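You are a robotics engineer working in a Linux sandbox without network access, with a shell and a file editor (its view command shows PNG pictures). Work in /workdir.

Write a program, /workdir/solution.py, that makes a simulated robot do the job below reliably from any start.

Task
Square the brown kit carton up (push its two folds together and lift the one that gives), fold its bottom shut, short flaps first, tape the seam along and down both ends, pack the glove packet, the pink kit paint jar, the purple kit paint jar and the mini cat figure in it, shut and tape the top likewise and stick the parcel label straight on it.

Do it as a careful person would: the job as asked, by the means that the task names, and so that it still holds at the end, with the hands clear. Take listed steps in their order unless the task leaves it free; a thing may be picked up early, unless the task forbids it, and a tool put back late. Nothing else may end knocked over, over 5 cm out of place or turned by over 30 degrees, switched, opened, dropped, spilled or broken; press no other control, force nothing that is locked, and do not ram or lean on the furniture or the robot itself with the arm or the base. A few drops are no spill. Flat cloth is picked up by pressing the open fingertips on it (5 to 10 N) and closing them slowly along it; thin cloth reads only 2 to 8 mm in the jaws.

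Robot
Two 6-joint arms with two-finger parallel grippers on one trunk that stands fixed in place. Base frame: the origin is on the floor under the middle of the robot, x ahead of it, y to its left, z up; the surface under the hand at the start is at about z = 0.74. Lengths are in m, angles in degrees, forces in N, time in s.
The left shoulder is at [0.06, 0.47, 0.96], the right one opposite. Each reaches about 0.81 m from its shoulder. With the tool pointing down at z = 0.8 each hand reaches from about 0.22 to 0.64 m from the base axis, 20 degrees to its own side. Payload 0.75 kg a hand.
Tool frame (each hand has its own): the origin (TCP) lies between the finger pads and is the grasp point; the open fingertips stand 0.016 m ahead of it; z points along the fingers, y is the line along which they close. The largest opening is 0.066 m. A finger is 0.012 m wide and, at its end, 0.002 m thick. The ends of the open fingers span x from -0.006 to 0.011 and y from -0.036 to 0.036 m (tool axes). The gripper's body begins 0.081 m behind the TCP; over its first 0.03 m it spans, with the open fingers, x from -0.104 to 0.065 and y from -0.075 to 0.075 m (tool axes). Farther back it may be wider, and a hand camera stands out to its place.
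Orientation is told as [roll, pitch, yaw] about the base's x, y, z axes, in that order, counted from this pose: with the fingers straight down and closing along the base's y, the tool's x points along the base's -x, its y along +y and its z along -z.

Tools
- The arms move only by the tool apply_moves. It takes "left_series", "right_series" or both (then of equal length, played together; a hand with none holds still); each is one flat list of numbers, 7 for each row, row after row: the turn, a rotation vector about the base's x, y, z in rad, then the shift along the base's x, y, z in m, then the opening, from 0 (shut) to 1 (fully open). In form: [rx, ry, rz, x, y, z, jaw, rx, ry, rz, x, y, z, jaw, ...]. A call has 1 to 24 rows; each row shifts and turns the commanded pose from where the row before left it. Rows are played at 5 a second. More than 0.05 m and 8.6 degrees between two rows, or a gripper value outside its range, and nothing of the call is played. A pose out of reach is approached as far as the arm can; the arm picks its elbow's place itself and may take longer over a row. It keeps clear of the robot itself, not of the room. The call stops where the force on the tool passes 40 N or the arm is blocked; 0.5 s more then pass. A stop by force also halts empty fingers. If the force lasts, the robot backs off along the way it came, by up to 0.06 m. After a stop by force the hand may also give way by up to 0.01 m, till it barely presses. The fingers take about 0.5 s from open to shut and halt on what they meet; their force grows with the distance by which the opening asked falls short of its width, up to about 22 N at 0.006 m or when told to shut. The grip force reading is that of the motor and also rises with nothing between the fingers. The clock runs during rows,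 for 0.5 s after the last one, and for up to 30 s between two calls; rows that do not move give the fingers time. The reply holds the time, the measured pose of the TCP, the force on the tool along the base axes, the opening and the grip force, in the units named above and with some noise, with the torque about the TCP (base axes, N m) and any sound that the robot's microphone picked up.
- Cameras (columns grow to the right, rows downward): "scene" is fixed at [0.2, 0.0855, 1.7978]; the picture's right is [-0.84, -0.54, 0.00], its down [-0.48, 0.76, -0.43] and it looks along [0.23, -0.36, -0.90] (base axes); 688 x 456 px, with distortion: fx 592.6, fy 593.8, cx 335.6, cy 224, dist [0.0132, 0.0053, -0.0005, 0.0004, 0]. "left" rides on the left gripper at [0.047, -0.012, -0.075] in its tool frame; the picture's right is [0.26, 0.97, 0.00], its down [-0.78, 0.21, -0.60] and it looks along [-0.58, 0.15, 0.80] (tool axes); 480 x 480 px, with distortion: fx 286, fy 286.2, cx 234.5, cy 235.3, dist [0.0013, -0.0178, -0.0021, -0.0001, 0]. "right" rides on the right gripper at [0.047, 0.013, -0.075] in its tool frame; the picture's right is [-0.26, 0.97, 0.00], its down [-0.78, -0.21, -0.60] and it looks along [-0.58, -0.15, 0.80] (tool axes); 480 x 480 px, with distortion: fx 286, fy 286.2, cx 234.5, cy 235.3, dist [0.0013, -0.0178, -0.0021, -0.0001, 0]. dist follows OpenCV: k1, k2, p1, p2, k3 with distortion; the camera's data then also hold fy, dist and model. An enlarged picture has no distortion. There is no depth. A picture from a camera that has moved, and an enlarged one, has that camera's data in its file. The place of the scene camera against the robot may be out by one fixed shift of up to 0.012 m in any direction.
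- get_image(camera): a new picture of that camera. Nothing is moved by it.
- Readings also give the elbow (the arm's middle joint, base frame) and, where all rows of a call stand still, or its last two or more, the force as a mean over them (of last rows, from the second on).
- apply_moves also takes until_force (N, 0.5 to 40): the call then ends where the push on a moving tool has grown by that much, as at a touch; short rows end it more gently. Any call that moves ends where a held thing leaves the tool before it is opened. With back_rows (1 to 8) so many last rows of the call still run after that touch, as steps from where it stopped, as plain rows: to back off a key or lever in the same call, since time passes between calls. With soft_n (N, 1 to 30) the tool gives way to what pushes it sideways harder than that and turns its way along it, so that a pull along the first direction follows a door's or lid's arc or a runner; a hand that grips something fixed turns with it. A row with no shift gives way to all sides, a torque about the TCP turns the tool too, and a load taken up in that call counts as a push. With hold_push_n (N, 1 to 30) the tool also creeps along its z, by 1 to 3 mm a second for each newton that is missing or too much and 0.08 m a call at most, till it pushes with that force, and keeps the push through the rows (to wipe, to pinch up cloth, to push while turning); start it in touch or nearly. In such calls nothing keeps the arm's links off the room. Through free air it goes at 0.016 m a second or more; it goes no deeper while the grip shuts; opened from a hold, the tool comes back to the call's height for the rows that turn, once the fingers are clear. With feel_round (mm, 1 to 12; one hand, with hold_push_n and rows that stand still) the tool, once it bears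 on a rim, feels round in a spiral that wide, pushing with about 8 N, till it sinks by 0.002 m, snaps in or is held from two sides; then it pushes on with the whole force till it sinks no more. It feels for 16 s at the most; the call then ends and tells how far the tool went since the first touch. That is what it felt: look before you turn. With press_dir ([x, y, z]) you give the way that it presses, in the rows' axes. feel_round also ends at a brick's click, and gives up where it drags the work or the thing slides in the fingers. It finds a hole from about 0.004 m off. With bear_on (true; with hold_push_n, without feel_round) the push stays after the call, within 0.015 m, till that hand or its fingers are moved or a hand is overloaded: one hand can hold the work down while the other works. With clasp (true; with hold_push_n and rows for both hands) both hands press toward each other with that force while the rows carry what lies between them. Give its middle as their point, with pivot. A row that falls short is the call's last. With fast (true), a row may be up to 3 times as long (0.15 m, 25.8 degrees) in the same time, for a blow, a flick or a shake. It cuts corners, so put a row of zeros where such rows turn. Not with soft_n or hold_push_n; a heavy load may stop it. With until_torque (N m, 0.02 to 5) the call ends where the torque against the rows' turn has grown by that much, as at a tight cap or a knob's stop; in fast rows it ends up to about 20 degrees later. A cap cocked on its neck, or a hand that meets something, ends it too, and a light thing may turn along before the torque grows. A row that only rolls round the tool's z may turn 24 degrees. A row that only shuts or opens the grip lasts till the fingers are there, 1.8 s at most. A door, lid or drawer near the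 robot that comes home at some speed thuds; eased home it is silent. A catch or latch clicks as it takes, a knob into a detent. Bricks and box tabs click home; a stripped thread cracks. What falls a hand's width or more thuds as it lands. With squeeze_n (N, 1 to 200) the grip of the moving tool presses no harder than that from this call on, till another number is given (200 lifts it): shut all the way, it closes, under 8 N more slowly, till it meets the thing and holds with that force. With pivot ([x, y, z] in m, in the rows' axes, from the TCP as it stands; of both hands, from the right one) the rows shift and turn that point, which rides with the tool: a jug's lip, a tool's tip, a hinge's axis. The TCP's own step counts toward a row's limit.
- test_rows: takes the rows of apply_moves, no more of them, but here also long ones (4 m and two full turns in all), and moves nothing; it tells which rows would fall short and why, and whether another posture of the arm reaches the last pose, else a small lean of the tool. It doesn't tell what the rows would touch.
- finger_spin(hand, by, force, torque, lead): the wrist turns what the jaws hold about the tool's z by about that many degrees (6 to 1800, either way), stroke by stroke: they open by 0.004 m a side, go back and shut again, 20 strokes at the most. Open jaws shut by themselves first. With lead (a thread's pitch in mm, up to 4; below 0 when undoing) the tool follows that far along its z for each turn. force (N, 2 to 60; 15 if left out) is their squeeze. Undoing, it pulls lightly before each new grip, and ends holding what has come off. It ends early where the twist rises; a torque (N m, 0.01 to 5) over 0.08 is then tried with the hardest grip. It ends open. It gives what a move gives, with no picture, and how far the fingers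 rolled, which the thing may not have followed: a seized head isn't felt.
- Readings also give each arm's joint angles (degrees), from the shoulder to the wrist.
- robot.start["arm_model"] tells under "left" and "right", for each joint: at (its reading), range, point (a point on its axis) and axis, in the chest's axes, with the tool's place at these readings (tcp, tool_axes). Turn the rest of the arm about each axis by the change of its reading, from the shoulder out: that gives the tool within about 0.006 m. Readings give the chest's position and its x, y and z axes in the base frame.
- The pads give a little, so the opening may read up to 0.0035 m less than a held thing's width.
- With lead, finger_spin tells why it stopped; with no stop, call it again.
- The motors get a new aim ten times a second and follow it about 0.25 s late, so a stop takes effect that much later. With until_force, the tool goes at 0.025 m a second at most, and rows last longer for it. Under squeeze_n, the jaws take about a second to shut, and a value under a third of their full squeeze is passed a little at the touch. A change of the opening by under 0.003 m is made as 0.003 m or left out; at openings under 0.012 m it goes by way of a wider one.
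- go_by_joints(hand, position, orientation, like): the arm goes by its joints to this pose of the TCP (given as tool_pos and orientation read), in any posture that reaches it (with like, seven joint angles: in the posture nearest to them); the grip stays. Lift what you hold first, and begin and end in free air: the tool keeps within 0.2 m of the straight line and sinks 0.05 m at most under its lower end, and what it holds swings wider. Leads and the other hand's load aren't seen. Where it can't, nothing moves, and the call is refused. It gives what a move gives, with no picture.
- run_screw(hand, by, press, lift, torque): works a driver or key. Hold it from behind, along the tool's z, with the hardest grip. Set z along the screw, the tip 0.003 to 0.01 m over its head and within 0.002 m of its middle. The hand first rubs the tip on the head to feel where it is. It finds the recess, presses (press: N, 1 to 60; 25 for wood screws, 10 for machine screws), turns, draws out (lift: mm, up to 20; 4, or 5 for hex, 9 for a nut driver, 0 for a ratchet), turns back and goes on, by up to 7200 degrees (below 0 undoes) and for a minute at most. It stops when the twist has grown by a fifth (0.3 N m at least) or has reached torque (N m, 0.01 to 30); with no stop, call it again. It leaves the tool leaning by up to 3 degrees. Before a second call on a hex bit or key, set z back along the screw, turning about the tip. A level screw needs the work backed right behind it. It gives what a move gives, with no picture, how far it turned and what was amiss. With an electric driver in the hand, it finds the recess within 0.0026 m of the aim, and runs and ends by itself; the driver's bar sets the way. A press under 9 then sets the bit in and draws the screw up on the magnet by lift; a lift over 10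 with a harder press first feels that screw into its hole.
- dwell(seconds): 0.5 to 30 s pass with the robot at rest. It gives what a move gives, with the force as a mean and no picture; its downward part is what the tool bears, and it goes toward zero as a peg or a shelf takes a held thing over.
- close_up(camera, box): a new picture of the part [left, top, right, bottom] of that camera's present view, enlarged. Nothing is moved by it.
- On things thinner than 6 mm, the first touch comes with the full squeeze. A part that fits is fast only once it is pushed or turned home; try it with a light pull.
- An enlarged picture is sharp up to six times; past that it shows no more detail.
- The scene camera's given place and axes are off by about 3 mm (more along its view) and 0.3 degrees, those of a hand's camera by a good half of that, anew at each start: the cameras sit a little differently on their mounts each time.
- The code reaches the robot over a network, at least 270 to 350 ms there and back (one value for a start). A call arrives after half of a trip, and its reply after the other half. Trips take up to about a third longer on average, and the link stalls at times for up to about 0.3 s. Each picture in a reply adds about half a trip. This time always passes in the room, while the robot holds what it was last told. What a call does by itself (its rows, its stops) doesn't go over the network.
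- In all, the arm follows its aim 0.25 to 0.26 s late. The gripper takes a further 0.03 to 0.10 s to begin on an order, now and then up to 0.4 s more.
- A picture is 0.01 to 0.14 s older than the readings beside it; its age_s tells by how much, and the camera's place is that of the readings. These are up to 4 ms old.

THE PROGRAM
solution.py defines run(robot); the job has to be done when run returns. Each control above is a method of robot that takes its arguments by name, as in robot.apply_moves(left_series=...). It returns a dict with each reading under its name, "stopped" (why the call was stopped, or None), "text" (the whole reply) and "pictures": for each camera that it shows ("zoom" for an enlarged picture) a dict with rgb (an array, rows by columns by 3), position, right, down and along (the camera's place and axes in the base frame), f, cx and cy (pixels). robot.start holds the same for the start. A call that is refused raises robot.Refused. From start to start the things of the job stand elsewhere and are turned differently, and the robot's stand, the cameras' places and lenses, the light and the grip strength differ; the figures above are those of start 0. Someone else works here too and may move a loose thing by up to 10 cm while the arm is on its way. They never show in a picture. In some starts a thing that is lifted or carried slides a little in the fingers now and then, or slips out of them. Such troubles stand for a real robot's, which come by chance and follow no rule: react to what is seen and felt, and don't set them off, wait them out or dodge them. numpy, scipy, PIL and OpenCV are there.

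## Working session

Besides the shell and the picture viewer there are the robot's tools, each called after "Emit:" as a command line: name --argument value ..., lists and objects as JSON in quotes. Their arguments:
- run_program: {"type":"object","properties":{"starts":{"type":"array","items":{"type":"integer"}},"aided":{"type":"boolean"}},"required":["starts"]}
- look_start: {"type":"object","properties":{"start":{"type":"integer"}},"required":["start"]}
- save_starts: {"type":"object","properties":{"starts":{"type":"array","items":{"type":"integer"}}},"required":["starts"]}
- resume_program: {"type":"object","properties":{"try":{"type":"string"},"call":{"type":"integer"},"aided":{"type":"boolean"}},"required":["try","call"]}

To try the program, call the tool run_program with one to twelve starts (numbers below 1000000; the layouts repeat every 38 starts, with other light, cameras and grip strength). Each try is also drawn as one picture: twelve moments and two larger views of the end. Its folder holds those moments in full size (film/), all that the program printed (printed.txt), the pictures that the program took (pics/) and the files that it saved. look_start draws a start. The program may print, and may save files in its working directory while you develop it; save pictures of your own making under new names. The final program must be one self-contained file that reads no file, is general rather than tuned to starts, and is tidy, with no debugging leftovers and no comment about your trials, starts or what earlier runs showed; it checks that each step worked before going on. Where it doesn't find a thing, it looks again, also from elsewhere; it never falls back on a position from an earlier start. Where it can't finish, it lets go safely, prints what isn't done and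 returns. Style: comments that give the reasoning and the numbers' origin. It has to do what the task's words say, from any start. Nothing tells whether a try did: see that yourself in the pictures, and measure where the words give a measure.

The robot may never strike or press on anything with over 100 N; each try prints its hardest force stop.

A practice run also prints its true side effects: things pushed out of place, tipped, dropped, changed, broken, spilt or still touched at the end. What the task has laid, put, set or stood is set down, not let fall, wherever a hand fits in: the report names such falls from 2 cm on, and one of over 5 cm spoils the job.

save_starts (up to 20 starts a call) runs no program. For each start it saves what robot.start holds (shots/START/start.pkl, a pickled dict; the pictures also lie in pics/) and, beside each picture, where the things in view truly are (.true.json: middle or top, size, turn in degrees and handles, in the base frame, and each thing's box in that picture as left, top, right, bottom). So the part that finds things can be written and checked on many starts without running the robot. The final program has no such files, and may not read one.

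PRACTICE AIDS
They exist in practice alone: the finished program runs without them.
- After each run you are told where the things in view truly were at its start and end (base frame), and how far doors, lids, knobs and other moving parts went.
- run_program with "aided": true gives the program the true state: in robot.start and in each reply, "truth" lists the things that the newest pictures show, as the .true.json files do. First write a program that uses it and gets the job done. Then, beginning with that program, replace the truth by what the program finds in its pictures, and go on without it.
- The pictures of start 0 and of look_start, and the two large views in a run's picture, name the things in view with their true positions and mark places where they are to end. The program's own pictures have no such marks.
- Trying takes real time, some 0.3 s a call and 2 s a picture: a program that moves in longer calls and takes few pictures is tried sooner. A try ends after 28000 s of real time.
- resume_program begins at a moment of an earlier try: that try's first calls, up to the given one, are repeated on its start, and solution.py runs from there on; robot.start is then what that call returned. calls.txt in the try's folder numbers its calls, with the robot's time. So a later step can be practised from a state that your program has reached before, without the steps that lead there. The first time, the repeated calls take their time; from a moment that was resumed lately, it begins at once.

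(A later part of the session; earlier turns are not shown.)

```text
truly, at the end (base frame, m): brown kit carton middle [0.328, -0.205, 0.866], turned -54.0 degrees; brown kit carton inside top [0.39, -0.16, 0.911], turned -54.0 degrees; kit paint jar middle [0.338, 0.231, 0.765], turned 96.0 degrees; kit paint jar middle [0.474, 0.252, 0.765], turned -142.0 degrees; mini cat figure middle [0.442, 0.174, 0.778], turned -100.0 degrees; parcel label middle [0.602, 0.171, 0.815], turned -111.0 degrees; brown kit carton front bottom flap middle [0.327, -0.205, 0.955], turned to -1.3 degrees (shut 90.0, open 0.0); brown kit carton right bottom flap middle [0.436, -0.222, 0.908], turned to 98.6 degrees (shut 90.0, open 0.0); brown kit carton right wall middle [0.457, -0.254, 0.866], turned to 87.4 degrees (shut 90.0, open 0.0); brown kit carton back bottom flap middle [0.432, -0.138, 0.94], turned to 53.0 degrees (shut 90.0, open 0.0); brown kit carton front top flap middle [0.328, -0.204, 0.778], turned to 0.6 degrees (shut 90.0, open 0.0); red tape gun middle [0.456, -0.524, 0.769], turned 9.0 degrees; brown kit carton right top flap middle [0.457, -0.254, 0.782], turned to -0.0 degrees (shut 90.0, open 0.0); brown kit carton left bottom flap middle [0.348, -0.103, 0.908], turned to 97.7 degrees (shut 90.0, open 0.0); brown kit carton back wall middle [0.456, -0.121, 0.866], turned to 92.6 degrees (shut 90.0, open 0.0); brown kit carton left wall middle [0.327, -0.072, 0.866], turned to 87.4 degrees (shut 90.0, open 0.0)
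truly, parts that move: brown kit carton left wall turns from 90 (shut) to 0 (open) degrees: 2 at the start, 2 to 135 on the way, 87.4 at the end; brown kit carton front bottom flap turns from 90 (shut) to 0 (open) degrees: 0 at the start, -7.6 to 11.8 on the way, -1.3 at the end; brown kit carton back wall turns from 90 (shut) to 0 (open) degrees: 178 at the start, 45 to 178 on the way, 92.6 at the end; brown kit carton left bottom flap turns from 90 (shut) to 0 (open) degrees: 0 at the start, -0.2 to 161.6 on the way, 97.7 at the end; brown kit carton back bottom flap turns from 90 (shut) to 0 (open) degrees: 0 at the start, -5.1 to 90.6 on the way, 53 at the end; brown kit carton front top flap turns from 90 (shut) to 0 (open) degrees: 0 at the start, -1.8 to 10.3 on the way, 0.6 at the end; brown kit carton left top flap turns from 90 (shut) to 0 (open) degrees: 0 at the start, 0 to 0 on the way, 0 at the end; brown kit carton back top flap turns from 90 (shut) to 0 (open) degrees: 0 at the start, 0 to 12.7 on the way, 9.1 at the end

start 8: the program ran to its end; ended at 828 s after 436 calls; force stops 0; side effects: none; picture: runs/107_start8/film.png
truly, at the start (base frame, m): glove packet middle [0.405, -0.028, 0.753], turned -121.0 degrees; brown kit carton inside top [0.39, -0.263, 0.818], turned -78.0 degrees; kit paint jar middle [0.345, 0.146, 0.765], turned -37.0 degrees; kit paint jar middle [0.453, 0.15, 0.765], turned 31.0 degrees; mini cat figure middle [0.544, -0.041, 0.778], turned -8.0 degrees; parcel label middle [0.585, 0.077, 0.815], turned -78.0 degrees; brown kit carton left wall middle [0.426, -0.219, 0.748], turned to 2.0 degrees (shut 90.0, open 0.0); brown kit carton back wall middle [0.465, -0.4, 0.751], turned to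 178.0 degrees (shut 90.0, open 0.0); brown kit carton front top flap middle [0.52, -0.234, 0.742], turned to 0.0 degrees (shut 90.0, open 0.0); brown kit carton left top flap middle [0.509, -0.201, 0.748], turned to 0.0 degrees (shut 90.0, open 0.0); brown kit carton front bottom flap middle [0.346, -0.272, 0.742], turned to 0.0 degrees (shut 90.0, open 0.0); brown kit carton left bottom flap middle [0.343, -0.237, 0.748], turned to 0.0 degrees (shut 90.0, open 0.0); brown kit carton back top flap middle [0.552, -0.381, 0.751], turned to 0.0 degrees (shut 90.0, open 0.0); brown kit carton back bottom flap middle [0.378, -0.419, 0.751], turned to 0.0 degrees (shut 90.0, open 0.0); leaflet middle [0.78, -0.342, 0.873], turned -87.0 degrees; red tape gun middle [0.463, -0.647, 0.769], turned 7.0 degrees
truly, at the end (base frame, m): brown kit carton middle [0.377, -0.174, 0.866], turned -57.0 degrees; glove packet middle [0.554, 0.297, 0.753], turned -59.0 degrees; brown kit carton inside top [0.442, -0.132, 0.911], turned -57.0 degrees; kit paint jar middle [0.446, 0.322, 0.765], turned -16.0 degrees; mini cat figure middle [0.329, 0.245, 0.778], turned 125.0 degrees; parcel label middle [0.585, 0.077, 0.815], turned -78.0 degrees; brown kit carton front bottom flap middle [0.378, -0.173, 0.955], turned to 1.5 degrees (shut 90.0, open 0.0); brown kit carton right bottom flap middle [0.485, -0.196, 0.907], turned to 98.9 degrees (shut 90.0, open 0.0); brown kit carton right wall middle [0.505, -0.228, 0.866], turned to 87.6 degrees (shut 90.0, open 0.0); brown kit carton front top flap middle [0.377, -0.174, 0.778], turned to -0.9 degrees (shut 90.0, open 0.0); brown kit carton left wall middle [0.382, -0.04, 0.866], turned to 87.6 degrees (shut 90.0, open 0.0); brown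 kit carton back bottom flap middle [0.484, -0.112, 0.94], turned to 53.4 degrees (shut 90.0, open 0.0); brown kit carton right top flap middle [0.504, -0.227, 0.782], turned to 1.3 degrees (shut 90.0, open 0.0); brown kit carton left bottom flap middle [0.402, -0.073, 0.908], turned to 97.6 degrees (shut 90.0, open 0.0); red tape gun middle [0.463, -0.647, 0.769], turned 7.0 degrees; brown kit carton left top flap middle [0.383, -0.041, 0.782], turned to 0.4 degrees (shut 90.0, open 0.0)
truly, parts that move: brown kit carton left wall turns from 90 (shut) to 0 (open) degrees: 2 at the start, 2 to 135 on the way, 87.6 at the end; brown kit carton back wall turns from 90 (shut) to 0 (open) degrees: 178 at the start, 45 to 178 on the way, 92.4 at the end; brown kit carton front top flap turns from 90 (shut) to 0 (open) degrees: 0 at the start, -5 to 5 on the way, -0.9 at the end; brown kit carton left top flap turns from 90 (shut) to 0 (open) degrees: 0 at the start, 0 to 0.4 on the way, 0.4 at the end; brown kit carton front bottom flap turns from 90 (shut) to 0 (open) degrees: 0 at the start, -9.7 to 10.8 on the way, 1.5 at the end; brown kit carton left bottom flap turns from 90 (shut) to 0 (open) degrees: 0 at the start, 0 to 161.2 on the way, 97.6 at the end; brown kit carton back top flap turns from 90 (shut) to 0 (open) degrees: 0 at the start, 0 to 12.2 on the way, 9.1 at the end; brown kit carton back bottom flap turns from 90 (shut) to 0 (open) degrees: 0 at the start, -3.6 to 90.6 on the way, 53.4 at the end

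start 12: the program ran to its end; ended at 936 s after 502 calls; force stops 0; side effects: none; picture: runs/107_start12/film.png
truly, at the start (base frame, m): glove packet middle [0.447, 0.049, 0.753], turned 79.0 degrees; brown kit carton inside top [0.407, -0.143, 0.818], turned -103.0 degrees; kit paint jar middle [0.326, 0.16, 0.765], turned -100.0 degrees; kit paint jar middle [0.396, 0.249, 0.765], turned 69.0 degrees; mini cat figure middle [0.53, 0.012, 0.778], turned -90.0 degrees; parcel label middle [0.614, 0.107, 0.815], turned -86.0 degrees; brown kit carton left bottom flap middle [0.375, -0.1, 0.748], turned to 0.0 degrees (shut 90.0, open 0.0); brown kit carton front bottom flap middle [0.364, -0.133, 0.742], turned to 0.0 degrees (shut 90.0, open 0.0); brown kit carton back bottom flap middle [0.331, -0.279, 0.751], turned to 0.0 degrees (shut 90.0, open 0.0); brown kit carton left wall middle [0.458, -0.119, 0.748], turned to 2.0 degrees (shut 90.0, open 0.0); brown kit carton back wall middle [0.417, -0.299, 0.751], turned to 178.0 degrees (shut 90.0, open 0.0); brown kit carton left top flap middle [0.541, -0.137, 0.748], turned to 0.0 degrees (shut 90.0, open 0.0); brown kit carton front top flap middle [0.537, -0.172, 0.742], turned to 0.0 degrees (shut 90.0, open 0.0); label feeder middle [0.64, 0.109, 0.777], turned -86.0 degrees
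truly, at the end (base frame, m): brown kit carton middle [0.337, -0.176, 0.866], turned -56.0 degrees; glove packet middle [0.478, 0.353, 0.753], turned 180.0 degrees; brown kit carton inside top [0.401, -0.133, 0.911], turned -56.0 degrees; kit paint jar middle [0.366, 0.378, 0.765], turned -62.0 degrees; kit paint jar middle [0.396, 0.249, 0.765], turned 69.0 degrees; mini cat figure middle [0.585, 0.38, 0.778], turned -139.0 degrees; parcel label middle [0.614, 0.107, 0.815], turned -86.0 degrees; brown kit carton right bottom flap middle [0.445, -0.196, 0.908], turned to 97.2 degrees (shut 90.0, open 0.0); brown kit carton front bottom flap middle [0.369, -0.154, 0.917], turned to 90.5 degrees (shut 90.0, open 0.0); brown kit carton right wall middle [0.465, -0.228, 0.866], turned to 87.7 degrees (shut 90.0, open 0.0); brown kit carton front top flap middle [0.337, -0.176, 0.778], turned to 0.5 degrees (shut 90.0, open 0.0); brown kit carton back bottom flap middle [0.436, -0.116, 0.917], turned to 90.5 degrees (shut 90.0, open 0.0); brown kit carton right top flap middle [0.464, -0.227, 0.782], turned to 1.3 degrees (shut 90.0, open 0.0); brown kit carton left wall middle [0.34, -0.042, 0.866], turned to 87.7 degrees (shut 90.0, open 0.0); brown kit carton left bottom flap middle [0.36, -0.075, 0.908], turned to 97.3 degrees (shut 90.0, open 0.0); brown kit carton back wall middle [0.467, -0.095, 0.866], turned to 92.3 degrees (shut 90.0, open 0.0)
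truly, parts that move: brown kit carton left bottom flap turns from 90 (shut) to 0 (open) degrees: 0 at the start, 0 to 161.2 on the way, 97.3 at the end; brown kit carton front bottom flap turns from 90 (shut) to 0 (open) degrees: 0 at the start, -7.4 to 90.5 on the way, 90.5 at the end; brown kit carton back bottom flap turns from 90 (shut) to 0 (open) degrees: 0 at the start, -4 to 90.5 on the way, 90.5 at the end; brown kit carton left wall turns from 90 (shut) to 0 (open) degrees: 2 at the start, 2 to 135 on the way, 87.7 at the end; brown kit carton back wall turns from 90 (shut) to 0 (open) degrees: 178 at the start, 45 to 178 on the way, 92.3 at the end; brown kit carton left top flap turns from 90 (shut) to 0 (open) degrees: 0 at the start, 0 to 0.3 on the way, 0.1 at the end; brown kit carton front top flap turns from 90 (shut) to 0 (open) degrees: 0 at the start, -3.7 to 6.7 on the way, 0.5 at the end; brown kit carton back top flap turns from 90 (shut) to 0 (open) degrees: 0 at the start, 0 to 9.2 on the way, 1.2 at the end

start 14: the program ran to its end; ended at 634 s after 322 calls; force stops 0; side effects: none; picture: runs/107_start14/film.png
truly, at the start (base frame, m): brown kit carton middle [0.474, -0.205, 0.742], turned -90.0 degrees; glove packet middle [0.331, -0.039, 0.753], turned 128.0 degrees; brown kit carton inside top [0.429, -0.205, 0.818], turned -90.0 degrees; kit paint jar middle [0.524, -0.02, 0.765], turned -102.0 degrees; kit paint jar middle [0.45, 0.169, 0.765], turned 29.0 degrees; mini cat figure middle [0.309, 0.1, 0.778], turned 25.0 degrees; parcel label middle [0.594, 0.095, 0.815], turned -90.0 degrees; brown kit carton left bottom flap middle [0.389, -0.17, 0.748], turned to 0.0 degrees (shut 90.0, open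 0.0); brown kit carton front bottom flap middle [0.385, -0.205, 0.742], turned to 0.0 degrees (shut 90.0, open 0.0); label feeder middle [0.62, 0.095, 0.777], turned -90.0 degrees; brown kit carton left wall middle [0.474, -0.17, 0.748], turned to 2.0 degrees (shut 90.0, open 0.0); brown kit carton back bottom flap middle [0.385, -0.355, 0.751], turned to 0.0 degrees (shut 90.0, open 0.0); brown kit carton right bottom flap middle [0.389, -0.39, 0.744], turned to -0.0 degrees (shut 90.0, open 0.0); brown kit carton left top flap middle [0.559, -0.17, 0.748], turned to 0.0 degrees (shut 90.0, open 0.0); brown kit carton back wall middle [0.474, -0.355, 0.751], turned to 178.0 degrees (shut 90.0, open 0.0); brown kit carton front top flap middle [0.563, -0.205, 0.742], turned to 0.0 degrees (shut 90.0, open 0.0)
truly, at the end (base frame, m): brown kit carton middle [0.38, 0.236, 0.783], turned -100.0 degrees; glove packet middle [0.585, 0.356, 0.753], turned -121.0 degrees; kit paint jar middle [0.478, 0.37, 0.765], turned -172.0 degrees; kit paint jar middle [0.45, 0.171, 0.765], turned 37.0 degrees; parcel label middle [0.594, 0.095, 0.815], turned -90.0 degrees; brown kit carton back top flap middle [0.309, 0.248, 0.944], turned to 1.5 degrees (shut 90.0, open 0.0); brown kit carton back wall middle [0.257, 0.256, 0.873], turned to 90.3 degrees (shut 90.0, open 0.0); brown kit carton left top flap middle [0.386, 0.349, 0.897], turned to -0.5 degrees (shut 90.0, open 0.0); brown kit carton right top flap middle [0.349, 0.128, 0.897], turned to 0.3 degrees (shut 90.0, open 0.0); brown kit carton left wall middle [0.337, 0.357, 0.828], turned to 89.7 degrees (shut 90.0, open 0.0); brown kit carton front top flap middle [0.431, 0.228, 0.855], turned to -0.2 degrees (shut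 90.0, open 0.0); brown kit carton back bottom flap middle [0.232, 0.261, 0.794], turned to 42.6 degrees (shut 90.0, open 0.0); brown kit carton left bottom flap middle [0.304, 0.324, 0.791], turned to 91.5 degrees (shut 90.0, open 0.0); brown kit carton right wall middle [0.3, 0.136, 0.828], turned to 89.7 degrees (shut 90.0, open 0.0); brown kit carton front bottom flap middle [0.313, 0.248, 0.742], turned to 54.2 degrees (shut 90.0, open 0.0); red tape gun middle [0.488, -0.626, 0.769], turned 10.0 degrees
truly, parts that move: brown kit carton left bottom flap turns from 90 (shut) to 0 (open) degrees: 0 at the start, -0.6 to 155.8 on the way, 91.5 at the end; brown kit carton front bottom flap turns from 90 (shut) to 0 (open) degrees: 0 at the start, -8.8 to 90.5 on the way, 54.2 at the end; brown kit carton left wall turns from 90 (shut) to 0 (open) degrees: 2 at the start, 2 to 135 on the way, 89.7 at the end; brown kit carton back bottom flap turns from 90 (shut) to 0 (open) degrees: 0 at the start, -3.4 to 90.7 on the way, 42.6 at the end; brown kit carton right bottom flap turns from 90 (shut) to 0 (open) degrees: -0 at the start, -0 to 164.1 on the way, 99.2 at the end; brown kit carton left top flap turns from 90 (shut) to 0 (open) degrees: 0 at the start, -0.6 to 0.6 on the way, -0.5 at the end; brown kit carton back wall turns from 90 (shut) to 0 (open) degrees: 178 at the start, 45 to 178 on the way, 90.3 at the end; brown kit carton front top flap turns from 90 (shut) to 0 (open) degrees: 0 at the start, -2 to 7.2 on the way, -0.2 at the end

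start 35: the program ran to its end; ended at 945 s after 554 calls; force stops 0; side effects: pk gun is still touched; picture: runs/107_start35/film.png
truly, at the start (base frame, m): brown kit carton middle [0.474, -0.105, 0.742], turned -90.0 degrees; glove packet middle [0.44, 0.348, 0.753], turned 91.0 degrees; brown kit carton inside top [0.429, -0.105, 0.818], turned -90.0 degrees; kit paint jar middle [0.566, 0.042, 0.765], turned 7.0 degrees; kit paint jar middle [0.497, 0.235, 0.765], turned 35.0 degrees; mini cat figure middle [0.352, 0.304, 0.778], turned -99.0 degrees; parcel label middle [0.594, 0.195, 0.815], turned -90.0 degrees; brown kit carton left bottom flap middle [0.389, -0.07, 0.748], turned to 0.0 degrees (shut 90.0, open 0.0); brown kit carton front bottom flap middle [0.385, -0.105, 0.742], turned to 0.0 degrees (shut 90.0, open 0.0); label feeder middle [0.62, 0.195, 0.777], turned -90.0 degrees; brown kit carton back bottom flap middle [0.385, -0.255, 0.751], turned to 0.0 degrees (shut 90.0, open 0.0); brown kit carton left wall middle [0.474, -0.07, 0.748], turned to 2.0 degrees (shut 90.0, open 0.0); brown kit carton back wall middle [0.474, -0.255, 0.751], turned to 178.0 degrees (shut 90.0, open 0.0); brown kit carton left top flap middle [0.559, -0.07, 0.748], turned to 0.0 degrees (shut 90.0, open 0.0)
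truly, at the end (base frame, m): brown kit carton middle [0.327, -0.203, 0.866], turned -59.0 degrees; glove packet middle [0.44, 0.348, 0.753], turned 91.0 degrees; brown kit carton inside top [0.393, -0.164, 0.911], turned -59.0 degrees; kit paint jar middle [0.365, 0.446, 0.765], turned -114.0 degrees; kit paint jar middle [0.497, 0.235, 0.765], turned 35.0 degrees; mini cat figure middle [0.352, 0.304, 0.778], turned -99.0 degrees; parcel label middle [0.594, 0.195, 0.815], turned -90.0 degrees; red tape gun middle [0.275, 0.008, 1.072], turned -61.0 degrees; brown kit carton left bottom flap middle [0.355, -0.104, 0.909], turned to 96.6 degrees (shut 90.0, open 0.0); brown kit carton left wall middle [0.337, -0.07, 0.866], turned to 87.6 degrees (shut 90.0, open 0.0); brown kit carton front bottom flap middle [0.36, -0.183, 0.917], turned to 90.4 degrees (shut 90.0, open 0.0); brown kit carton back bottom flap middle [0.429, -0.149, 0.917], turned to 90.5 degrees (shut 90.0, open 0.0); brown kit carton left top flap middle [0.337, -0.07, 0.782], turned to -1.0 degrees (shut 90.0, open 0.0); brown kit carton back wall middle [0.462, -0.129, 0.866], turned to 92.4 degrees (shut 90.0, open 0.0); brown kit carton right bottom flap middle [0.434, -0.229, 0.908], turned to 97.5 degrees (shut 90.0, open 0.0); brown kit carton front top flap middle [0.327, -0.203, 0.778], turned to 0.5 degrees (shut 90.0, open 0.0)
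truly, parts that move: brown kit carton left bottom flap turns from 90 (shut) to 0 (open) degrees: 0 at the start, -0.3 to 160.1 on the way, 96.6 at the end; brown kit carton front bottom flap turns from 90 (shut) to 0 (open) degrees: 0 at the start, -7.4 to 90.5 on the way, 90.4 at the end; brown kit carton back bottom flap turns from 90 (shut) to 0 (open) degrees: 0 at the start, -7 to 90.5 on the way, 90.5 at the end; brown kit carton left wall turns from 90 (shut) to 0 (open) degrees: 2 at the start, 2 to 135 on the way, 87.6 at the end; brown kit carton back wall turns from 90 (shut) to 0 (open) degrees: 178 at the start, 45 to 178 on the way, 92.4 at the end; brown kit carton left top flap turns from 90 (shut) to 0 (open) degrees: 0 at the start, -1.2 to 0 on the way, -1 at the end; brown kit carton back top flap turns from 90 (shut) to 0 (open) degrees: 0 at the start, 0 to 11.7 on the way, 1.4 at the end; brown kit carton front top flap turns from 90 (shut) to 0 (open) degrees: 0 at the start, -2 to 3.7 on the way, 0.5 at the end
```

```bash
cd /workdir; cat dev/logs.sh; for s in 0 1 14 35; do echo == $s; cut -c1-170 runs/107_start$s/log.txt | tail -22; done
```

```text
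#!/bin/bash
# logs.sh [run prefix] [lines]
r=${1:-$(ls runs | sort | tail -1 | cut -d_ -f1)}
for d in $(ls -d runs/${r}* | sort -V); do echo "== $d"; tail -${2:-60} $d/log.txt | cut -c1-${W:-220}; done
== 0
349 place_box [399,-160] h120.1 sk1.4 n97 f98 l53 r53 n~104
349 RETRY Trying again, as the right hand has no room. step>pinch>best>best
350 place_box [399,-160] h120.1 sk1.4 n97 f98 l53 r53 n~104
350 RETRY Trying again, as the carton cannot be brought to its place. step>place_box>insist
351 seal [399,-160] h120.1 sk1.4 n97 f98 l53 r53 n~104
351 RETRY Trying again, as the right hand has no room. step>pinch>best>best
352 place_box [399,-160] h120.1 sk1.4 n97 f98 l53 r53 n~104
352 RETRY Trying again, as the right hand has no room. step>pinch>best>best
353 place_box [399,-160] h120.1 sk1.4 n97 f98 l53 r53 n~104
353 RETRY Trying again, as the right hand has no room. step>pinch>best>best
354 place_box [399,-160] h120.1 sk1.4 n97 f98 l53 r53 n~104
354 RETRY Trying again, as the carton cannot be brought to its place. step>place_box>insist
355 seal [399,-160] h120.1 sk1.4 n97 f98 l53 r53 n~104
355 RETRY Trying again, as the right hand has no room. step>pinch>best>best
356 place_box [399,-160] h120.1 sk1.4 n97 f98 l53 r53 n~104
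356 RETRY Trying again, as the right hand has no room. step>pinch>best>best
357 place_box [399,-160] h120.1 sk1.4 n97 f98 l53 r53 n~104
357 RETRY Trying again, as the right hand has no room. step>pinch>best>best
358 place_box [399,-160] h120.1 sk1.4 n97 f98 l53 r53 n~104
358 RETRY Trying again, as the carton cannot be brought to its place. step>place_box>insist
359 seal [399,-160] h120.1 sk1.4 n97 f98 l53 r53 n~104
TROUBLE seal_bottom Trouble('the tape does not hold') seal_bottom>seal>insist 
== 1
flat [525, -130, 740] h-111.0 a2.0 gauge [-8, 3, 0] 0.6 edges 0.268 0.420 labe[4, -3, 0] tape[-1, 1, 4] pink[3, -1] purp[6, -3] glov[5, -2, -1] cat [4, -4, 0]
56 carry left glov False [376, 354, 753] lean 0
85 !!  row 1 (left ): the held thing left the tool clear_table>carry>pick>grip
89 carry left cat  False [484, 378, 778] lean 8
148 square_up [550,-51] h-113.8 a2.0 moved[9,-4],-3
169 pin 44 20 1 h2.5 miss -0.7 e-2 [3, -5, 15]
205 square_up [560,-53] h-115.1 a89.3 ERR[2,-4],-0.2
253 shut_bott [321,-68] h94.5 sk2.6 n99? f1 l-2 r0 ERR[7,1],-1.4 moved[-13,0],3
285 shut_bott [326,-65] h96.5 sk2.6 n99? f95 l-1 r-1 ERR[8,1],-0.7 moved[-2,3],3
294 place_box [386,-158] h126.8 sk0.6 n94 f95 l-1 r-2 ERR[4,-1],-1.0 moved[11,2],-4
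333 seal [444,-125] h121.6 sk2.6 n96 f95 l53 r3 ERR[3,-1],-0.9 moved[54,34],-4
341 place_box [388,-162] h124.4 sk2.6 n95 f95 l53 r1 ERR[4,-1],-0.9 moved[13,-2],-7
349 place_box [392,-158] h124.4 sk2.6 n95 f95 l53 r1 ERR[4,0],-0.8 moved[17,2],-7
357 place_box [390,-163] h124.2 sk2.6 n95 f95 l53 r1 ERR[4,-1],-1.2 moved[15,-3],-7
357 RETRY Trying again, as the carton cannot be brought to its place. <lambda>>place_box>insist
358 seal [390,-163] h124.2 sk2.6 n95 f95 l53 r1 ERR[4,2],-0.8
367 place_box [391,-162] h124.7 sk2.6 n94 f95 l53 r1 ERR[5,1],-0.5 l~48 moved[16,-2],-6
375 place_box [392,-161] h124.2 sk2.6 n94 f95 l53 r2 ERR[4,0],-1.1 moved[17,-1],-7
383 place_box [390,-162] h124.4 sk2.6 n94 f95 l53 r2 ERR[3,-1],-1.2 moved[15,-2],-7
383 RETRY Trying again, as the carton cannot be brought to its place. <lambda>>place_box>insist
384 seal [390,-162] h124.4 sk2.6 n94 f95 l53 r2 ERR[4,0],-1.2
TROUBLE seal_bottom Trouble('the long flaps do not fold') seal_bottom>seal>insist 
== 14
flat [471, -93, 740] h-89.6 a2.0 gauge [0, 0, 0] 0.0 edges 0.272 0.416 labe[-3, 2, 0] tape[-1, 4, 4] pink[-3, 2] purp[-3, 1] glov[-2, 1, 0] cat [-4, -2, 5]
117 square_up none
131 square_up none
143 square_up none
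160 pin 44 30 1 h2.5 miss -0.8 e-0 [5, -8, 17]
195 square_up none
242 shut_bott [324,-70] h94.4 tilt2 sk2.6 n104 f3? l-1 r0 ERR[-2,-3],-0.2 moved[-13,2],2
271 shut_bott [331,-66] h97.7 tilt2 sk2.6 n94 f100 l-1 r-1 n~100 moved[9,8],4
281 place_box [381,-162] h125.5 sk0.8 n94 f98? l-1 r-2? n~100 moved[6,-2],-6
321 seal [348,241,870] h80.4 tilt36 sk-0.3 n-0 f0 l-0 r2 ERR[31,-401],45.0 n~100 f~98 l~52 r~52 moved[-31,401],-45
TROUBLE seal_bottom Trouble('the carton is not to be seen as it should stand') seal_bottom>seal>insist>find_box>find_box 
== 35
432 F -10 -18  [-21, 3, 1] in hand [0, 3, 3] [1, 14, -6] box [-4, 2, 0]
433 F -3 -18 ['rip'] [-12, 1, -1] in hand [1, 3, 2] [1, 11, -8] box [-4, 2, 0]
434 F 17 -18 ['rip'] [14, 3, -13] in hand [1, 3, 3] [0, 14, -7] box [-4, 2, 0]
435 F 45 -8  [40, 3, -4] in hand [-1, 3, 3] [0, 12, -6] box [-4, 2, 0]
469 tape  F -38,-24,-3,17 S -82,-66,-50,-33,-8,9,27,44,62,80,97 S | lat,rot [1, -1] [7, 3]
469 RETRY Trying again, as the right hand cannot reach [0.25 0.09 1.06]. step>tape>tape>roll>roll>move>move
485 seal [391,-159] h121.9 sk2.4 n97 f98 l90 r90 r~58
500 sight 0.70 droop 3.0 true 2.9
508 F -52 15  [-58, 2, 13] in hand [1, 3, -1] [-2, 2, -8] box [-4, 2, 0]
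509 F -52 -18  [-56, 2, 0] in hand [0, 3, 0] [-2, 4, -6] box [-4, 2, 0]
510 F -45 -18  [-54, 2, 0] in hand [1, 3, 1] [-1, 8, -7] box [-4, 2, 0]
511 F -38 -18 ['rip'] [-47, 4, 1] in hand [-1, 2, 2] [0, 10, -4] box [-4, 2, 0]
512 F -31 -18  [-38, 3, 0] in hand [-1, 3, 2] [0, 9, -5] box [-4, 2, 0]
513 F -24 -18 ['rip'] [-33, 1, 1] in hand [0, 3, 3] [0, 12, -6] box [-4, 2, 0]
514 F -17 -18  [-24, 1, 0] in hand [-1, 3, 2] [0, 10, -5] box [-4, 2, 0]
515 F -10 -18  [-18, 2, 0] in hand [0, 3, 2] [0, 11, -6] box [-4, 2, 0]
516 F -3 -18 ['rip'] [-11, 2, 0] in hand [1, 3, 2] [-1, 11, -7] box [-4, 2, 0]
517 F 17 -18 ['rip'] [16, 1, -11] in hand [1, 3, 3] [0, 12, -8] box [-4, 2, 0]
518 F 45 -8  [40, 2, -2] in hand [0, 3, 2] [0, 11, -6] box [-4, 2, 0]
553 tape  F -38,-24,-3,17 S -82,-66,-50,-33,-8,9,27,44,62,80,97 S N | lat,rot [0, -1] [7, 3]
553 RETRY Trying again, as the left hand has no room. step>tape>tape>pin>best>best
TROUBLE seal_bottom Trouble('the right hand cannot reach [0.26 0.06 1.15]') seal_bottom>seal>insist>withdraw>move>move 
```

```bash
cd /workdir; cat src/g_fold.py src/d_carton.py
```

```text
# ---------------------------------------------------------------- folding
# A crease springs back by up to 58 degrees. A short flap therefore stays shut only if it has
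# been pressed far into the carton; the long ones can't be, and are held until they are taped.

LONG = {'left': 'left', 'right': 'right'}  # which hand takes which flap
SHORT = {'left': 'near', 'right': 'far'}
TOP_SPOTS = {'left': vec(0.095, -0.06, BOARD), 'right': vec(-0.08, 0.062, BOARD)}  # by the corners, where the walls bear


class Folder(Watcher):
    def insist(self, step, done, fault, tries=3, **swings):
        """Does a step until the carton is seen to be as wanted. If the step breaks off, the hands
        let go, and it begins anew from what is then seen."""
        for _ in range(tries):
            if done():
                return
            try:
                step()
            except Trouble as trouble:
                self.report(f'Trying again, as {trouble}.')
                self.withdraw()
            self.find_box(**swings)
        if not done():
            raise Trouble(fault)

    def report(self, text):
        print(text)

    def withdraw(self):
        """Frees the empty hands from the carton, and puts the gun back."""
        for side, arm in self.arms.items():
            if not len(arm.load) and norm(arm.goal - self.homes[side]) > 0.001:
                self.let_go(side)

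    def pinch(self, side, name, later=(), leans=(0, 12, -12, 24, -24, 34, -34, 44, -44), beside=None):
        """Takes a flap from above, in a way that allows the carton these later poses."""
        hinge = self.box.hinge(name, self.box.flaps[name])

        def path(lean, tilt, sign):
            T = hinge @ fingers((0, BOARD / 2, 0.044), -Z + tan(lean) * X - tan(tilt) * Y, sign * Y)
            return [shifted(T, 0.05 * hinge[:3, 2]), T] + [K @ inv(self.box.frame) @ T for K in later]

        # The carton moves with the hand, so only the first two poses have to keep clear of it.
        options = [way for way in product(leans, (0, 12), (1, -1))
                   if self.rate(side, [path(*way)], self.things(), beside=[self.homes[OTHER[side]]])[0] > 0.004]
        above, T = path(*self.best(side, lambda *way: path(*way)[:2], options, self.around([name]), 0.04, beside))[:2]
        self.travel(side, above, self.around(), 0.04)
        self.settle(side)
        self.move({side: T}, speed=0.08)
        self.grip(side, 0, rest=2, squeeze_n=200)
        self.check_pinch(side)

    def check_pinch(self, side):
        if not 0.0015 < self.arms[side].width < 0.007:
            raise Trouble(f'the {side} hand does not hold the flap')

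    def let_go(self, *sides):
        self.play({}, jaws=dict.fromkeys(sides, 0.04), rest=1)
        self.back_off(*sides, by=0.055)

    def drag(self, sides, stations):
        """Slides the carton through these poses by the flaps that are pinched."""
        frames = [self.box.frame] + list(stations)
        frames = [between(A, B, k / 3) for A, B in zip(frames, frames[1:]) for k in range(1, 4)]
        holds = {side: inv(self.box.frame) @ self.arms[side].goal for side in sides}
        self.move({side: [K @ hold for K in frames] for side, hold in holds.items()}, speed=0.07, turn=25)
        self.box.frame = frames[-1]
        for side in sides:
            self.check_pinch(side)

    def slide(self, spots, goal, rise=0.0):
        """Slides the carton to the goal under fingertips that press on these spots of its top.
        Only their ends grip well, so they lean by 18 degrees at the most."""
        frames = [between(self.box.frame, goal, k / 4) for k in range(5)]
        middle, paths = np.mean(list(spots.values()), 0), {}
        for side, spot in spots.items():
            outward = unit((spot - at(inv(frames[2]), SHOULDER[side])) * vec(1, 1, 0))
            holds = [fingers(spot, outward * sin(lean) - Z * cos(lean), rot(Z, turn) @ X)
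                     for lean in (0, 10, 18) for turn in range(0, 360, 30)]
            # The hand is widest toward its -x, which is kept away from the other hand.
            holds = [(hold,) for hold in holds if hold[:3, 0] @ (middle - spot) >= 0]
            hold, = self.best(side, lambda hold: [shifted(K @ hold, 0.03 * Z) for K in frames[::2]], holds, self.around())
            paths[side] = [K @ hold for K in frames]
        for side, path in paths.items():
            self.travel(side, shifted(path[0], (0.03 + rise) * Z), self.around(), 0)
        self.settle(*spots)
        self.move({side: shifted(path[0], 0.006 * Z) for side, path in paths.items()}, speed=0.08)
        self.lower(spots, 4.5, 0.03)
        paths = {side: [shifted(T, Z * (self.arms[side].goal - path[0])[2, 3]) for T in path[1:]] for side, path in paths.items()}
        self.move(paths, speed=0.05, turn=20)
        # The arms trail their aim, and the pads give by 3 mm.
        beyond = {side: 0.003 * unit((path[-1] - path[-2])[:3, 3] + 1e-9) - self.arms[side].lag * vec(1, 1, 0) for side, path in paths.items()}
        self.move({side: shifted(path[-1], beyond[side]) for side, path in paths.items()}, speed=0.05)
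        self.move({side: shifted(path[-1], (0.045 + rise) * Z) for side, path in paths.items()}, speed=0.08)
        self.box.frame = goal

    def off_place(self, goal):
        """How far the carton's corners are from where they should be."""
        corners = CORNERS * (LENGTH, WIDTH, 0)
        return np.linalg.norm(at(self.box.frame, corners) - at(goal, corners), axis=1).max()

    def place_box(self, *stations, within=0.027):
        """With an upright short flap in either hand the carton follows exactly, also when it is
        full. Once they are folded, one hand takes it by a long flap, and when it is shut it is slid."""
        def step():
            if min(self.box.flaps[name] for name in LONG) > 75:
                return self.slide(TOP_SPOTS, stations[-1])
            hands = SHORT if max(self.box.flaps[name] for name in SHORT.values()) < 30 else {self.holder(): self.holder()}
            way = stations if self.off_place(stations[-1]) > 0.08 else stations[-1:]
            for side, name in hands.items():
                self.pinch(side, name, way)
            self.drag(hands, way)
            self.let_go(*hands)

        self.insist(step, lambda: self.off_place(stations[-1]) < within, 'the carton cannot be brought to its place')

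    def holder(self):
        """The right hand can't get outside its flap when that hangs outward."""
        return 'right' if self.box.flaps['right'] > -30 else 'left'

    def plan_stroke(self, side, name, angles, radius, leans, along=0 * X, inside=False, leeway=0.0, beside=None):
        """The poses in which shut fingers turn a flap through these angles, after one that is clear of it.

        A fingertip doesn't slide on the board, so it follows the arc of one point of the flap.
        leans gives how far the finger leans outward at the first and at the last angle."""
        axes, out = self.box.frame[:3, :3], SIDES[name][0]

        def poses(more, aside, turn, over, some=angles[::3] + angles[-1:]):
            path = []
            for angle in some:
                share = np.clip((angle - angles[0]) / (angles[-1] - angles[0]) * 1.4 - 0.4, 0, 1)
                lean = leans[0] + more + share * (leans[1] - leans[0] - more)
                # A flap that hangs outward meets the finger's flank, 25 degrees off its axis, with its edge.
                off = -BOARD if inside else (FLAP - radius) * tan(max(25 - lean - angle, 0))
                tip = self.box.on_flap(name, angle, radius, np.cross(out, Z) @ along + leeway * np.tanh(over), off)
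                down = Z + out * tan(lean) + np.cross(out, Z) * tan(aside)
                path.append(fingers(tip, -axes @ down, axes @ rot(Z, turn) @ X))
            return [shifted(path[0], self.box.hinge(name, max(angles[0], 0))[:3, 1] * (-0.025 if inside else 0.03))] + path

        options = product((0, 10), (0, 15, -15, 30, -30, 40, -40), range(0, 360, 45), [0])
        boxes = self.around(LONG if name in LONG else [name])
        return poses(*self.best(side, poses, options, boxes, 0, beside, (0, 4, 10, 0.3)), angles)

    def bend(self, strokes):
        for side, stroke in strokes.items():
            self.travel(side, stroke[0], self.around(), 0)
        self.settle(*strokes)
        self.trace({side: stroke[1:] + stroke[-1:] for side, stroke in strokes.items()})

    def unbend(self, strokes, flaps):
        """Holds the flaps till their creases have set, and lets them spring back against the fingers."""
        self.call('dwell', seconds=8)
        for side, name in flaps.items():
            _, out, up = at(inv(self.box.hinge(name, 0)) @ self.arms[side].tcp, (0.003, 0, 0.016))
            angle = wrap(heading([up, -out]) + np.degrees(BOARD / np.hypot(out, up)) - 30) + 30
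            self.box.flaps[name] = np.sign(angle) * (abs(angle) - 17) / 1.445  # measured on these creases
        self.move({side: stroke[:-1][-5:][::-2] for side, stroke in strokes.items()}, speed=0.08)
        self.back_off(*strokes, by=0.02)

    def fold(self, side, name, *how, **more):
        strokes = {side: self.plan_stroke(side, name, *how, **more)}
        self.bend(strokes)
        self.unbend(strokes, {side: name})

    def fold_short(self, side, name, last, along=0 * X):
        # The finger leans outward to clear the upright flap's edge, and ends upright inside.
        first = min(self.box.flaps[name] - 5, 60)
        angles = [angle for angle in (0, 15, 30, 42, 54, 64, 72, 80, 88, 100, 115, 130, 142, last) if angle > first - 8]
        self.fold(side, name, angles, 0.046, (15, -8), along, leeway=0.03 - 0.6 * norm(along))

    def pin(self, spots, leans, turns, without, beside=None, depth=0.018):
        """Presses the carton on the table with the left fingertip at one of these spots."""
        def place(spot, lean, aside, turn, rise):
            return self.box.frame @ fingers(spot + rise * Z, -(Z - Y * tan(lean) + X * tan(aside)), rot(Z, turn) @ X)

        options = product(spots, leans, (0, 20, 35), turns)
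        way = self.best('left', lambda *way: [place(*way, 0.03), place(*way, 0.012)], options, self.around(without), 0, beside)
        self.travel('left', place(*way, 0.03), self.around(), 0)
        self.settle('left')
        self.move({'left': place(*way, -depth)}, speed=0.05)

    def fold_long(self):
        """The carton is too light to stay put. So one hand holds its flap while the other folds
        its own, and that one then keeps the carton down for the first."""
        strokes, second = {}, self.holder()
        for side in HANDS:
            first = min(self.box.flaps[side], 0)
            angles = list(np.linspace(first, 90, int((90 - first) / 14) + 2))
            strokes[side] = self.plan_stroke(side, side, angles, 0.055, (25 - first / 3, 30), 0.03 * X,
                                             beside=strokes.get('left', [self.homes['right']]))
        first = OTHER[second]
        self.pinch(second, second, beside=strokes[first])
        self.bend({first: strokes[first]})
        self.lower([first], 3, 0.015)
        self.box.flaps[first] = 90
        self.let_go(second)
        self.bend({second: strokes[second]})
        self.unbend(strokes, LONG)

    def splay(self):
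        """The hand is wider than the carton, so the long flaps have to hang outward. Both hands
        pull against each other."""
        strokes = {}
        for side in HANDS:
            strokes[side] = self.plan_stroke(side, side, [0, -20, -40, -60, -80, -98], 0.06, (15, 20), inside=True, beside=strokes.get('left'))
        self.bend(strokes)
        self.unbend(strokes, LONG)


# ---------------------------------------------------------------- the carton
# Sizes between the creases, which lie on the inner faces of the board.

LENGTH, WIDTH, HEIGHT, FLAP, BOARD = 0.22, 0.15, 0.102, 0.076, 0.0035
SIDES = {'near': (X, LENGTH, WIDTH), 'far': (-X, LENGTH, WIDTH), 'left': (-Y, WIDTH, LENGTH), 'right': (Y, WIDTH, LENGTH)}

# The rim's height when the carton stands on its unfolded top flaps, and on its shut bottom.
UPSIDE_DOWN, UPRIGHT = TABLE + 0.177, TABLE + HEIGHT + BOARD

# The flat carton's frame lies on the table in the middle of the fold that gives way last, with x
# toward the other fold and y toward the top flaps. Its outline was fitted to close-ups.
FLAT_LENGTH, FLAT_HALF, FLAT_TOP = LENGTH + WIDTH, 0.1265, 0.0122
FLAT = [('brown', 0.5, rectangle(0.02, FLAT_LENGTH - 0.02, -0.105, 0.105, 0.01, 0.02)),
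        ('brown', 0.5, border(0.002, FLAT_LENGTH - 0.002, -0.125, 0.125, 0.01, -0.012, 0.006)),
        ('brown', -0.6, border(0.002, FLAT_LENGTH - 0.002, -0.125, 0.125, 0.01, 0.012, 0.006))]


def flat_edges():
    """The edges of the four uppermost flaps; those on the short wall slope up to the slot."""
    edges = []
    for sign in (-1, 1):
        for x0, x1, half, z0, z1 in ((0.0033, WIDTH - 0.0033, 0.123, 0.007, FLAT_TOP),
                                     (WIDTH + 0.0033, FLAT_LENGTH - 0.0033, FLAT_HALF, FLAT_TOP, FLAT_TOP)):
            corners = [vec(x, sign * y, z) for x, y, z in ((x1, 0.057, z1), (x1, half, z1), (x0, half, z0), (x0, 0.057, z0))]
            corners = corners[::sign]
            edges += zip(corners, corners[1:])
    return edge_points(edges)


class Tube:
    """The carton as it lies in the flat one's frame, with its short walls raised by an angle."""

    names = 'under', 'upper', 'lifted', 'following'

    def __init__(self, frame, angle=2.0):
        self.frame, self.angle = frame, angle

    def on_wall(self, angle, radius, along):
        """A point on the outside of the short wall that is lifted."""
        return at(self.frame, vec(LENGTH, along, BOARD) + rot(Y, -angle) @ vec(radius, 0, -BOARD))

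    def as_box(self):
        """The same carton with its bottom flaps, which point toward -y, taken as the upper ones."""
        middle = vec(LENGTH / 2, FLAP - FLAT_HALF, BOARD) + rot(Y, -self.angle)[:, 0] * WIDTH / 2
        return Box(self.frame @ pose(middle, np.column_stack([-X, -Z, -Y])), 90 - self.angle)

    def parts(self, without=()):
        """The walls, each with its flaps, as boxes."""
        raised, foot = rot(Y, -self.angle), BOARD * Z
        walls = ((foot, np.eye(3), LENGTH, -1), (foot + WIDTH * raised[:, 0], np.eye(3), LENGTH, 1),
                 (foot + LENGTH * X, raised, WIDTH, -1), (foot, raised, WIDTH, 1))
        return [(self.frame @ pose(start + R @ vec(span / 2, 0, out * BOARD / 2), R), (span, 2 * FLAT_HALF, BOARD))
                for name, (start, R, span, out) in zip(self.names, walls) if name not in without]


class Box:
    """The carton as it stands. Its frame lies in the middle between the creases of the long
    upper flaps; x runs along the seam, from the far end to the near one, and z is up."""

    def __init__(self, frame, skew=0.0):
        self.frame, self.skew = frame, skew  # skew: by how much the short walls are turned off square
        self.flaps = dict.fromkeys(SIDES, 0.0)  # 0 is upright, 90 is shut

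    def hinge(self, name, angle):
        """A flap's frame: x along its crease, y out of its outer face, z to its free edge."""
        out, span, _ = SIDES[name]
        slanted = rot(Z, -self.skew) @ out
        # The short flaps are creased one board lower, so that the long ones lie on them.
        middle, out = (out * span / 2 - Z * BOARD, slanted) if span == LENGTH else (slanted * span / 2, out)
        along = np.cross(out, Z)
        return self.frame @ pose(middle, rot(along, angle) @ np.column_stack([along, out, Z]))

    def on_flap(self, name, angle, radius, along=0.0, off=0.0):
        return at(self.hinge(name, angle), (along, BOARD + off, radius))

    def parts(self, without=()):
        """The walls and flaps as boxes, for the check of room."""
        boxes = []
        for name, (_, _, breadth) in SIDES.items():
            crease = self.hinge(name, 0)
            height = (crease[2, 3] if self.frame[2, 2] > 0.9 else UPSIDE_DOWN) - TABLE
            boxes.append((crease @ pose((0, BOARD / 2, -height / 2)), (breadth, BOARD, height)))
            if name not in without:
                middle = pose((0, BOARD / 2, FLAP / 2))
                boxes.append((self.hinge(name, self.flaps[name]) @ middle, (breadth - 2 * BOARD, BOARD, FLAP)))
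        return boxes
```

```bash
cd /workdir; for s in 2 4 5 6 8 12; do echo == $s; grep -v "^flat" runs/107_start$s/log.txt | sed 's/Trying again, as //' | awk '{k=$0; sub(/^[0-9]+ /,"",k); if(!(k in seen)){seen[k]=1; print}}' | cut -c1-130 | grep -v "square_up\|^[0-9]* F " | head -16; done; echo == 0; grep -v "^flat" runs/107_start0/log.txt | head -22 | cut -c1-130
```

```text
== 2
140 pin 44 30 1 h2.5 miss -0.5 e1 [4, -5, 14]
220 shut_bott [325,-79] h93.8 sk2.7 n108 f1 l-2 r0 n~103 moved[-12,0],2
248 shut_bott [329,-75] h96.8 sk2.6 n98 f98 l-1 r-1
257 place_box [384,-153] h127.6 sk0.9 n97 f96 l-1 r-1 n~103 moved[9,7],-3
297 seal [396,-156] h122.5 sk1.7 n97 f96 l53 r53 n~103 moved[11,-2],-5
297 RETRY the right hand has no room. step>pinch>best>best
298 place_box [396,-156] h122.5 sk1.7 n97 f96 l53 r53 n~103
300 RETRY the carton cannot be brought to its place. step>place_box>insist
301 seal [396,-156] h122.5 sk1.7 n97 f96 l53 r53 n~103
TROUBLE seal_bottom Trouble('the tape does not hold') seal_bottom>seal>insist 
== 4
62 carry left pink False [448, 426, 765] lean 16
70 AGAIN pink jar [562, 30, 765] [0, -1]
70 check pink None [0, -1]
138 pin 40 0 1 h2.5 miss 0.0 e-1 [5, -7, 15]
221 pin 44 30 1 h2.5 miss -0.1 e-2 [3, -6, 17]
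303 shut_bott [316,-82] h93.5 sk2.6 n96 f1 l-2 r0 moved[-19,1],1
334 shut_bott [329,-73] h99.1 sk2.6 n89 f99 l1 r-1 moved[12,9],6
343 place_box [388,-156] h126.9 sk2.6 n89 f99 l1 r-1 moved[13,4],-4
382 seal [443,-120] h124.0 sk2.6 n94 f99 l53 r1 moved[55,35],-3
391 place_box [387,-163] h125.2 sk2.6 n92 f99 l53 r-1 moved[12,-3],-6
430 seal [450,-143] h117.9 sk2.6 n89 f99 l53 r0 moved[62,20],-7
439 place_box [388,-163] h124.7 sk2.6 n89 f98 l53 r-1 moved[13,-3],-6
449 place_box [389,-162] h124.8 sk2.6 n89 f98 l53 r-1 moved[14,-2],-6
458 place_box [390,-162] h124.5 sk2.6 n89 f98 l53 r-1 moved[15,-2],-7
458 RETRY the carton cannot be brought to its place. <lambda>>place_box>insist
459 seal [390,-162] h124.5 sk2.6 n89 f98 l53 r-1
== 5
126 pin 40 0 1 h2.5 miss -0.2 e-2 [6, -9, 23]
208 shut_bott [320,-80] h94.3 sk2.7 n107 f1 l-2 r0 n~101 moved[-16,-1],2
239 shut_bott [331,-71] h99.4 sk2.6 n96 f99 l1 r-1 n~101 moved[11,7],5
247 place_box [381,-154] h129.5 sk2.5 n96 f99 l1 r-2 n~101 moved[6,6],-2
285 seal [431,-130] h123.7 sk2.4 n96 f99 l53 r1 n~101 moved[50,24],-6
294 place_box [387,-164] h124.7 sk2.6 n96 f98 l53 r-1 n~101 moved[12,-4],-6
331 seal [443,-141] h122.3 sk2.6 n99 f99 l53 r2 moved[56,23],-2
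340 place_box [387,-163] h124.8 sk2.6 n98 f99 l53 r-1 moved[12,-3],-6
348 place_box [386,-163] h125.2 sk2.6 n97 f98 l53 r-1 moved[11,-3],-6
386 seal [442,-139] h116.1 sk2.6 n98 f98 l53 r2 moved[57,25],-9
TROUBLE seal_bottom Trouble('the long flaps do not fold') seal_bottom>seal>insist 
== 6
67 pin 44 0 1 h2.5 miss 0.1 e0 [5, -6, 18]
144 shut_bott [324,-76] h92.5 sk2.7 n109 f1 l-1 r0 moved[-11,2],1
173 shut_bott [338,-69] h95.8 sk2.6 n98 f99 l1 r-1 n~105 moved[12,8],3
182 place_box [384,-156] h126.8 sk2.6 n98 f99 l1 r-1 n~105 moved[9,4],-4
220 seal [434,-125] h122.5 sk2.1 n98 f99 l53 r1 n~105 moved[49,31],-4
228 place_box [390,-163] h124.8 sk2.6 n98 f99 l53 r-1 n~105 moved[15,-3],-6
237 place_box [389,-160] h124.4 sk2.6 n98 f99 l53 r-1 n~105 moved[14,0],-7
247 place_box [389,-163] h124.8 sk2.6 n98 f99 l53 r-1 n~105 moved[14,-3],-6
247 RETRY the carton cannot be brought to its place. <lambda>>place_box>insist
248 seal [389,-163] h124.8 sk2.6 n98 f99 l53 r-1 n~105
257 place_box [389,-159] h125.6 sk2.6 n98 f99 l53 r-1 n~105 moved[14,1],-5
266 place_box [388,-162] h125.0 sk2.6 n98 f99 l53 r-1 n~105 moved[13,-2],-6
274 place_box [392,-160] h125.6 sk2.6 n98 f99 l53 r-1 n~105 moved[17,0],-5
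275 seal [392,-160] h125.6 sk2.6 n98 f99 l53 r-1 n~105
TROUBLE seal_bottom Trouble('the long flaps do not fold') seal_bottom>seal>insist 
== 8
96 AGAIN cat figure [542, -43, 778] [-3, 2, -7]
96 check cat  None [-3, 2, -7]
96 carry left cat  False [352, 234, 778] lean 44
184 pin 44 40 1 h2.5 miss -0.0 e-3 [4, -6, 16]
263 shut_bott [327,-69] h95.1 sk2.7 n109 f1 l-2 r0 n~103 moved[-14,1],3
292 shut_bott [328,-64] h98.7 tilt2 sk2.6 n98 f100 l-1 r-1 ERR[3,-2],0.4 n~103 moved[1,8],3
303 place_box [380,-156] h128.5 sk1.1 n97 f99 l-1 r-1 n~103
341 seal [431,-131] h123.6 sk2.3 n98 f99 l53 r1 n~103 moved[50,26],-5
349 place_box [389,-161] h125.9 sk2.6 n97 f99 l53 r-1 n~103 moved[14,-1],-5
387 seal [444,-132] h120.9 sk2.6 n99 f99 l53 r2 moved[55,31],-6
396 place_box [388,-163] h125.3 sk2.6 n99 f99 l53 r-2 moved[13,-3],-6
435 seal [443,-137] h122.7 sk2.4 n98 f99 l53 r2 n~103 moved[56,28],-3
TROUBLE seal_bottom Trouble('the long flaps do not fold') seal_bottom>seal>insist 
== 12
168 pin 44 30 1 h2.5 miss -0.3 e0 [4, -8, 17]
247 shut_bott [322,-67] h92.1 sk2.7 n107 f1 l-2 r0 n~102 moved[-13,0],0
276 shut_bott [328,-61] h96.2 sk2.6 n98 f98 l-1 r-1 moved[4,5],3
284 place_box [378,-152] h129.9 sk0.9 n97 f97 l-1 r-1 moved[3,8],-1
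320 seal [392,-150] h125.9 sk2.2 n97 f97 l53 r53 moved[13,2],-4
334 sight 0.77 droop 2.5 true 3.6
388 best seal>insist>tape>pin left [[0.02, 0.0, 0.0], 45.0, 35.0, 0.0] 3
409 tape  F -24,-10,4 S -99,-82,-66,-50,-25,-8,9,27,44,62,88,106 S N -5 | lat,rot [-3, -5] [9, 6]
419 seal [395,-135] h124.0 sk2.3 n97 f97 l90 r90 l~52 r~37 moved[3,15],-2
424 RETRY the right hand does not hold the flap. step>pinch>check_pinch
428 place_box [395,-135] h124.0 sk2.3 n97 f97 l90 r90 l~52 r~37
446 RETRY the carton cannot be brought to its place. step>place_box>insist
447 seal [395,-135] h124.0 sk2.3 n97 f97 l90 r90 l~52 r~37
TROUBLE seal_bottom Trouble('the tape does not hold') seal_bottom>seal>insist 
== 0
150 square_up [449,-50] h-94.3 a2.0 moved[11,1],-2
163 square_up [491,-59] h-109.3 a2.0
174 square_up [542,-84] h-109.1 a2.0
192 pin 44 30 1 h2.5 miss -0.3 e-2 [4, -6, 17]
227 square_up [555,-86] h-108.7 a89.6
270 shut_bott [320,-65] h92.2 sk2.7 n109 f1 l-1 r0 ERR[2,4],-0.2 moved[-15,4],0
299 shut_bott [337,-56] h96.8 sk2.6 n97 f98 l1 r-1 ERR[3,-1],0.1 n~104 moved[15,5],5
307 place_box [386,-159] h126.3 sk2.6 n97 f98 l1 r-1 n~104 moved[11,1],-5
343 seal [399,-160] h120.1 sk1.4 n97 f98 l53 r53 n~104 moved[12,-1],-6
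343 RETRY Trying again, as the right hand has no room. step>pinch>best>best
344 place_box [399,-160] h120.1 sk1.4 n97 f98 l53 r53 n~104
344 RETRY Trying again, as the right hand has no room. step>pinch>best>best
345 place_box [399,-160] h120.1 sk1.4 n97 f98 l53 r53 n~104
345 RETRY Trying again, as the right hand has no room. step>pinch>best>best
346 place_box [399,-160] h120.1 sk1.4 n97 f98 l53 r53 n~104
346 RETRY Trying again, as the carton cannot be brought to its place. step>place_box>insist
347 seal [399,-160] h120.1 sk1.4 n97 f98 l53 r53 n~104
347 RETRY Trying again, as the right hand has no room. step>pinch>best>best
348 place_box [399,-160] h120.1 sk1.4 n97 f98 l53 r53 n~104
348 RETRY Trying again, as the right hand has no room. step>pinch>best>best
349 place_box [399,-160] h120.1 sk1.4 n97 f98 l53 r53 n~104
349 RETRY Trying again, as the right hand has no room. step>pinch>best>best
```

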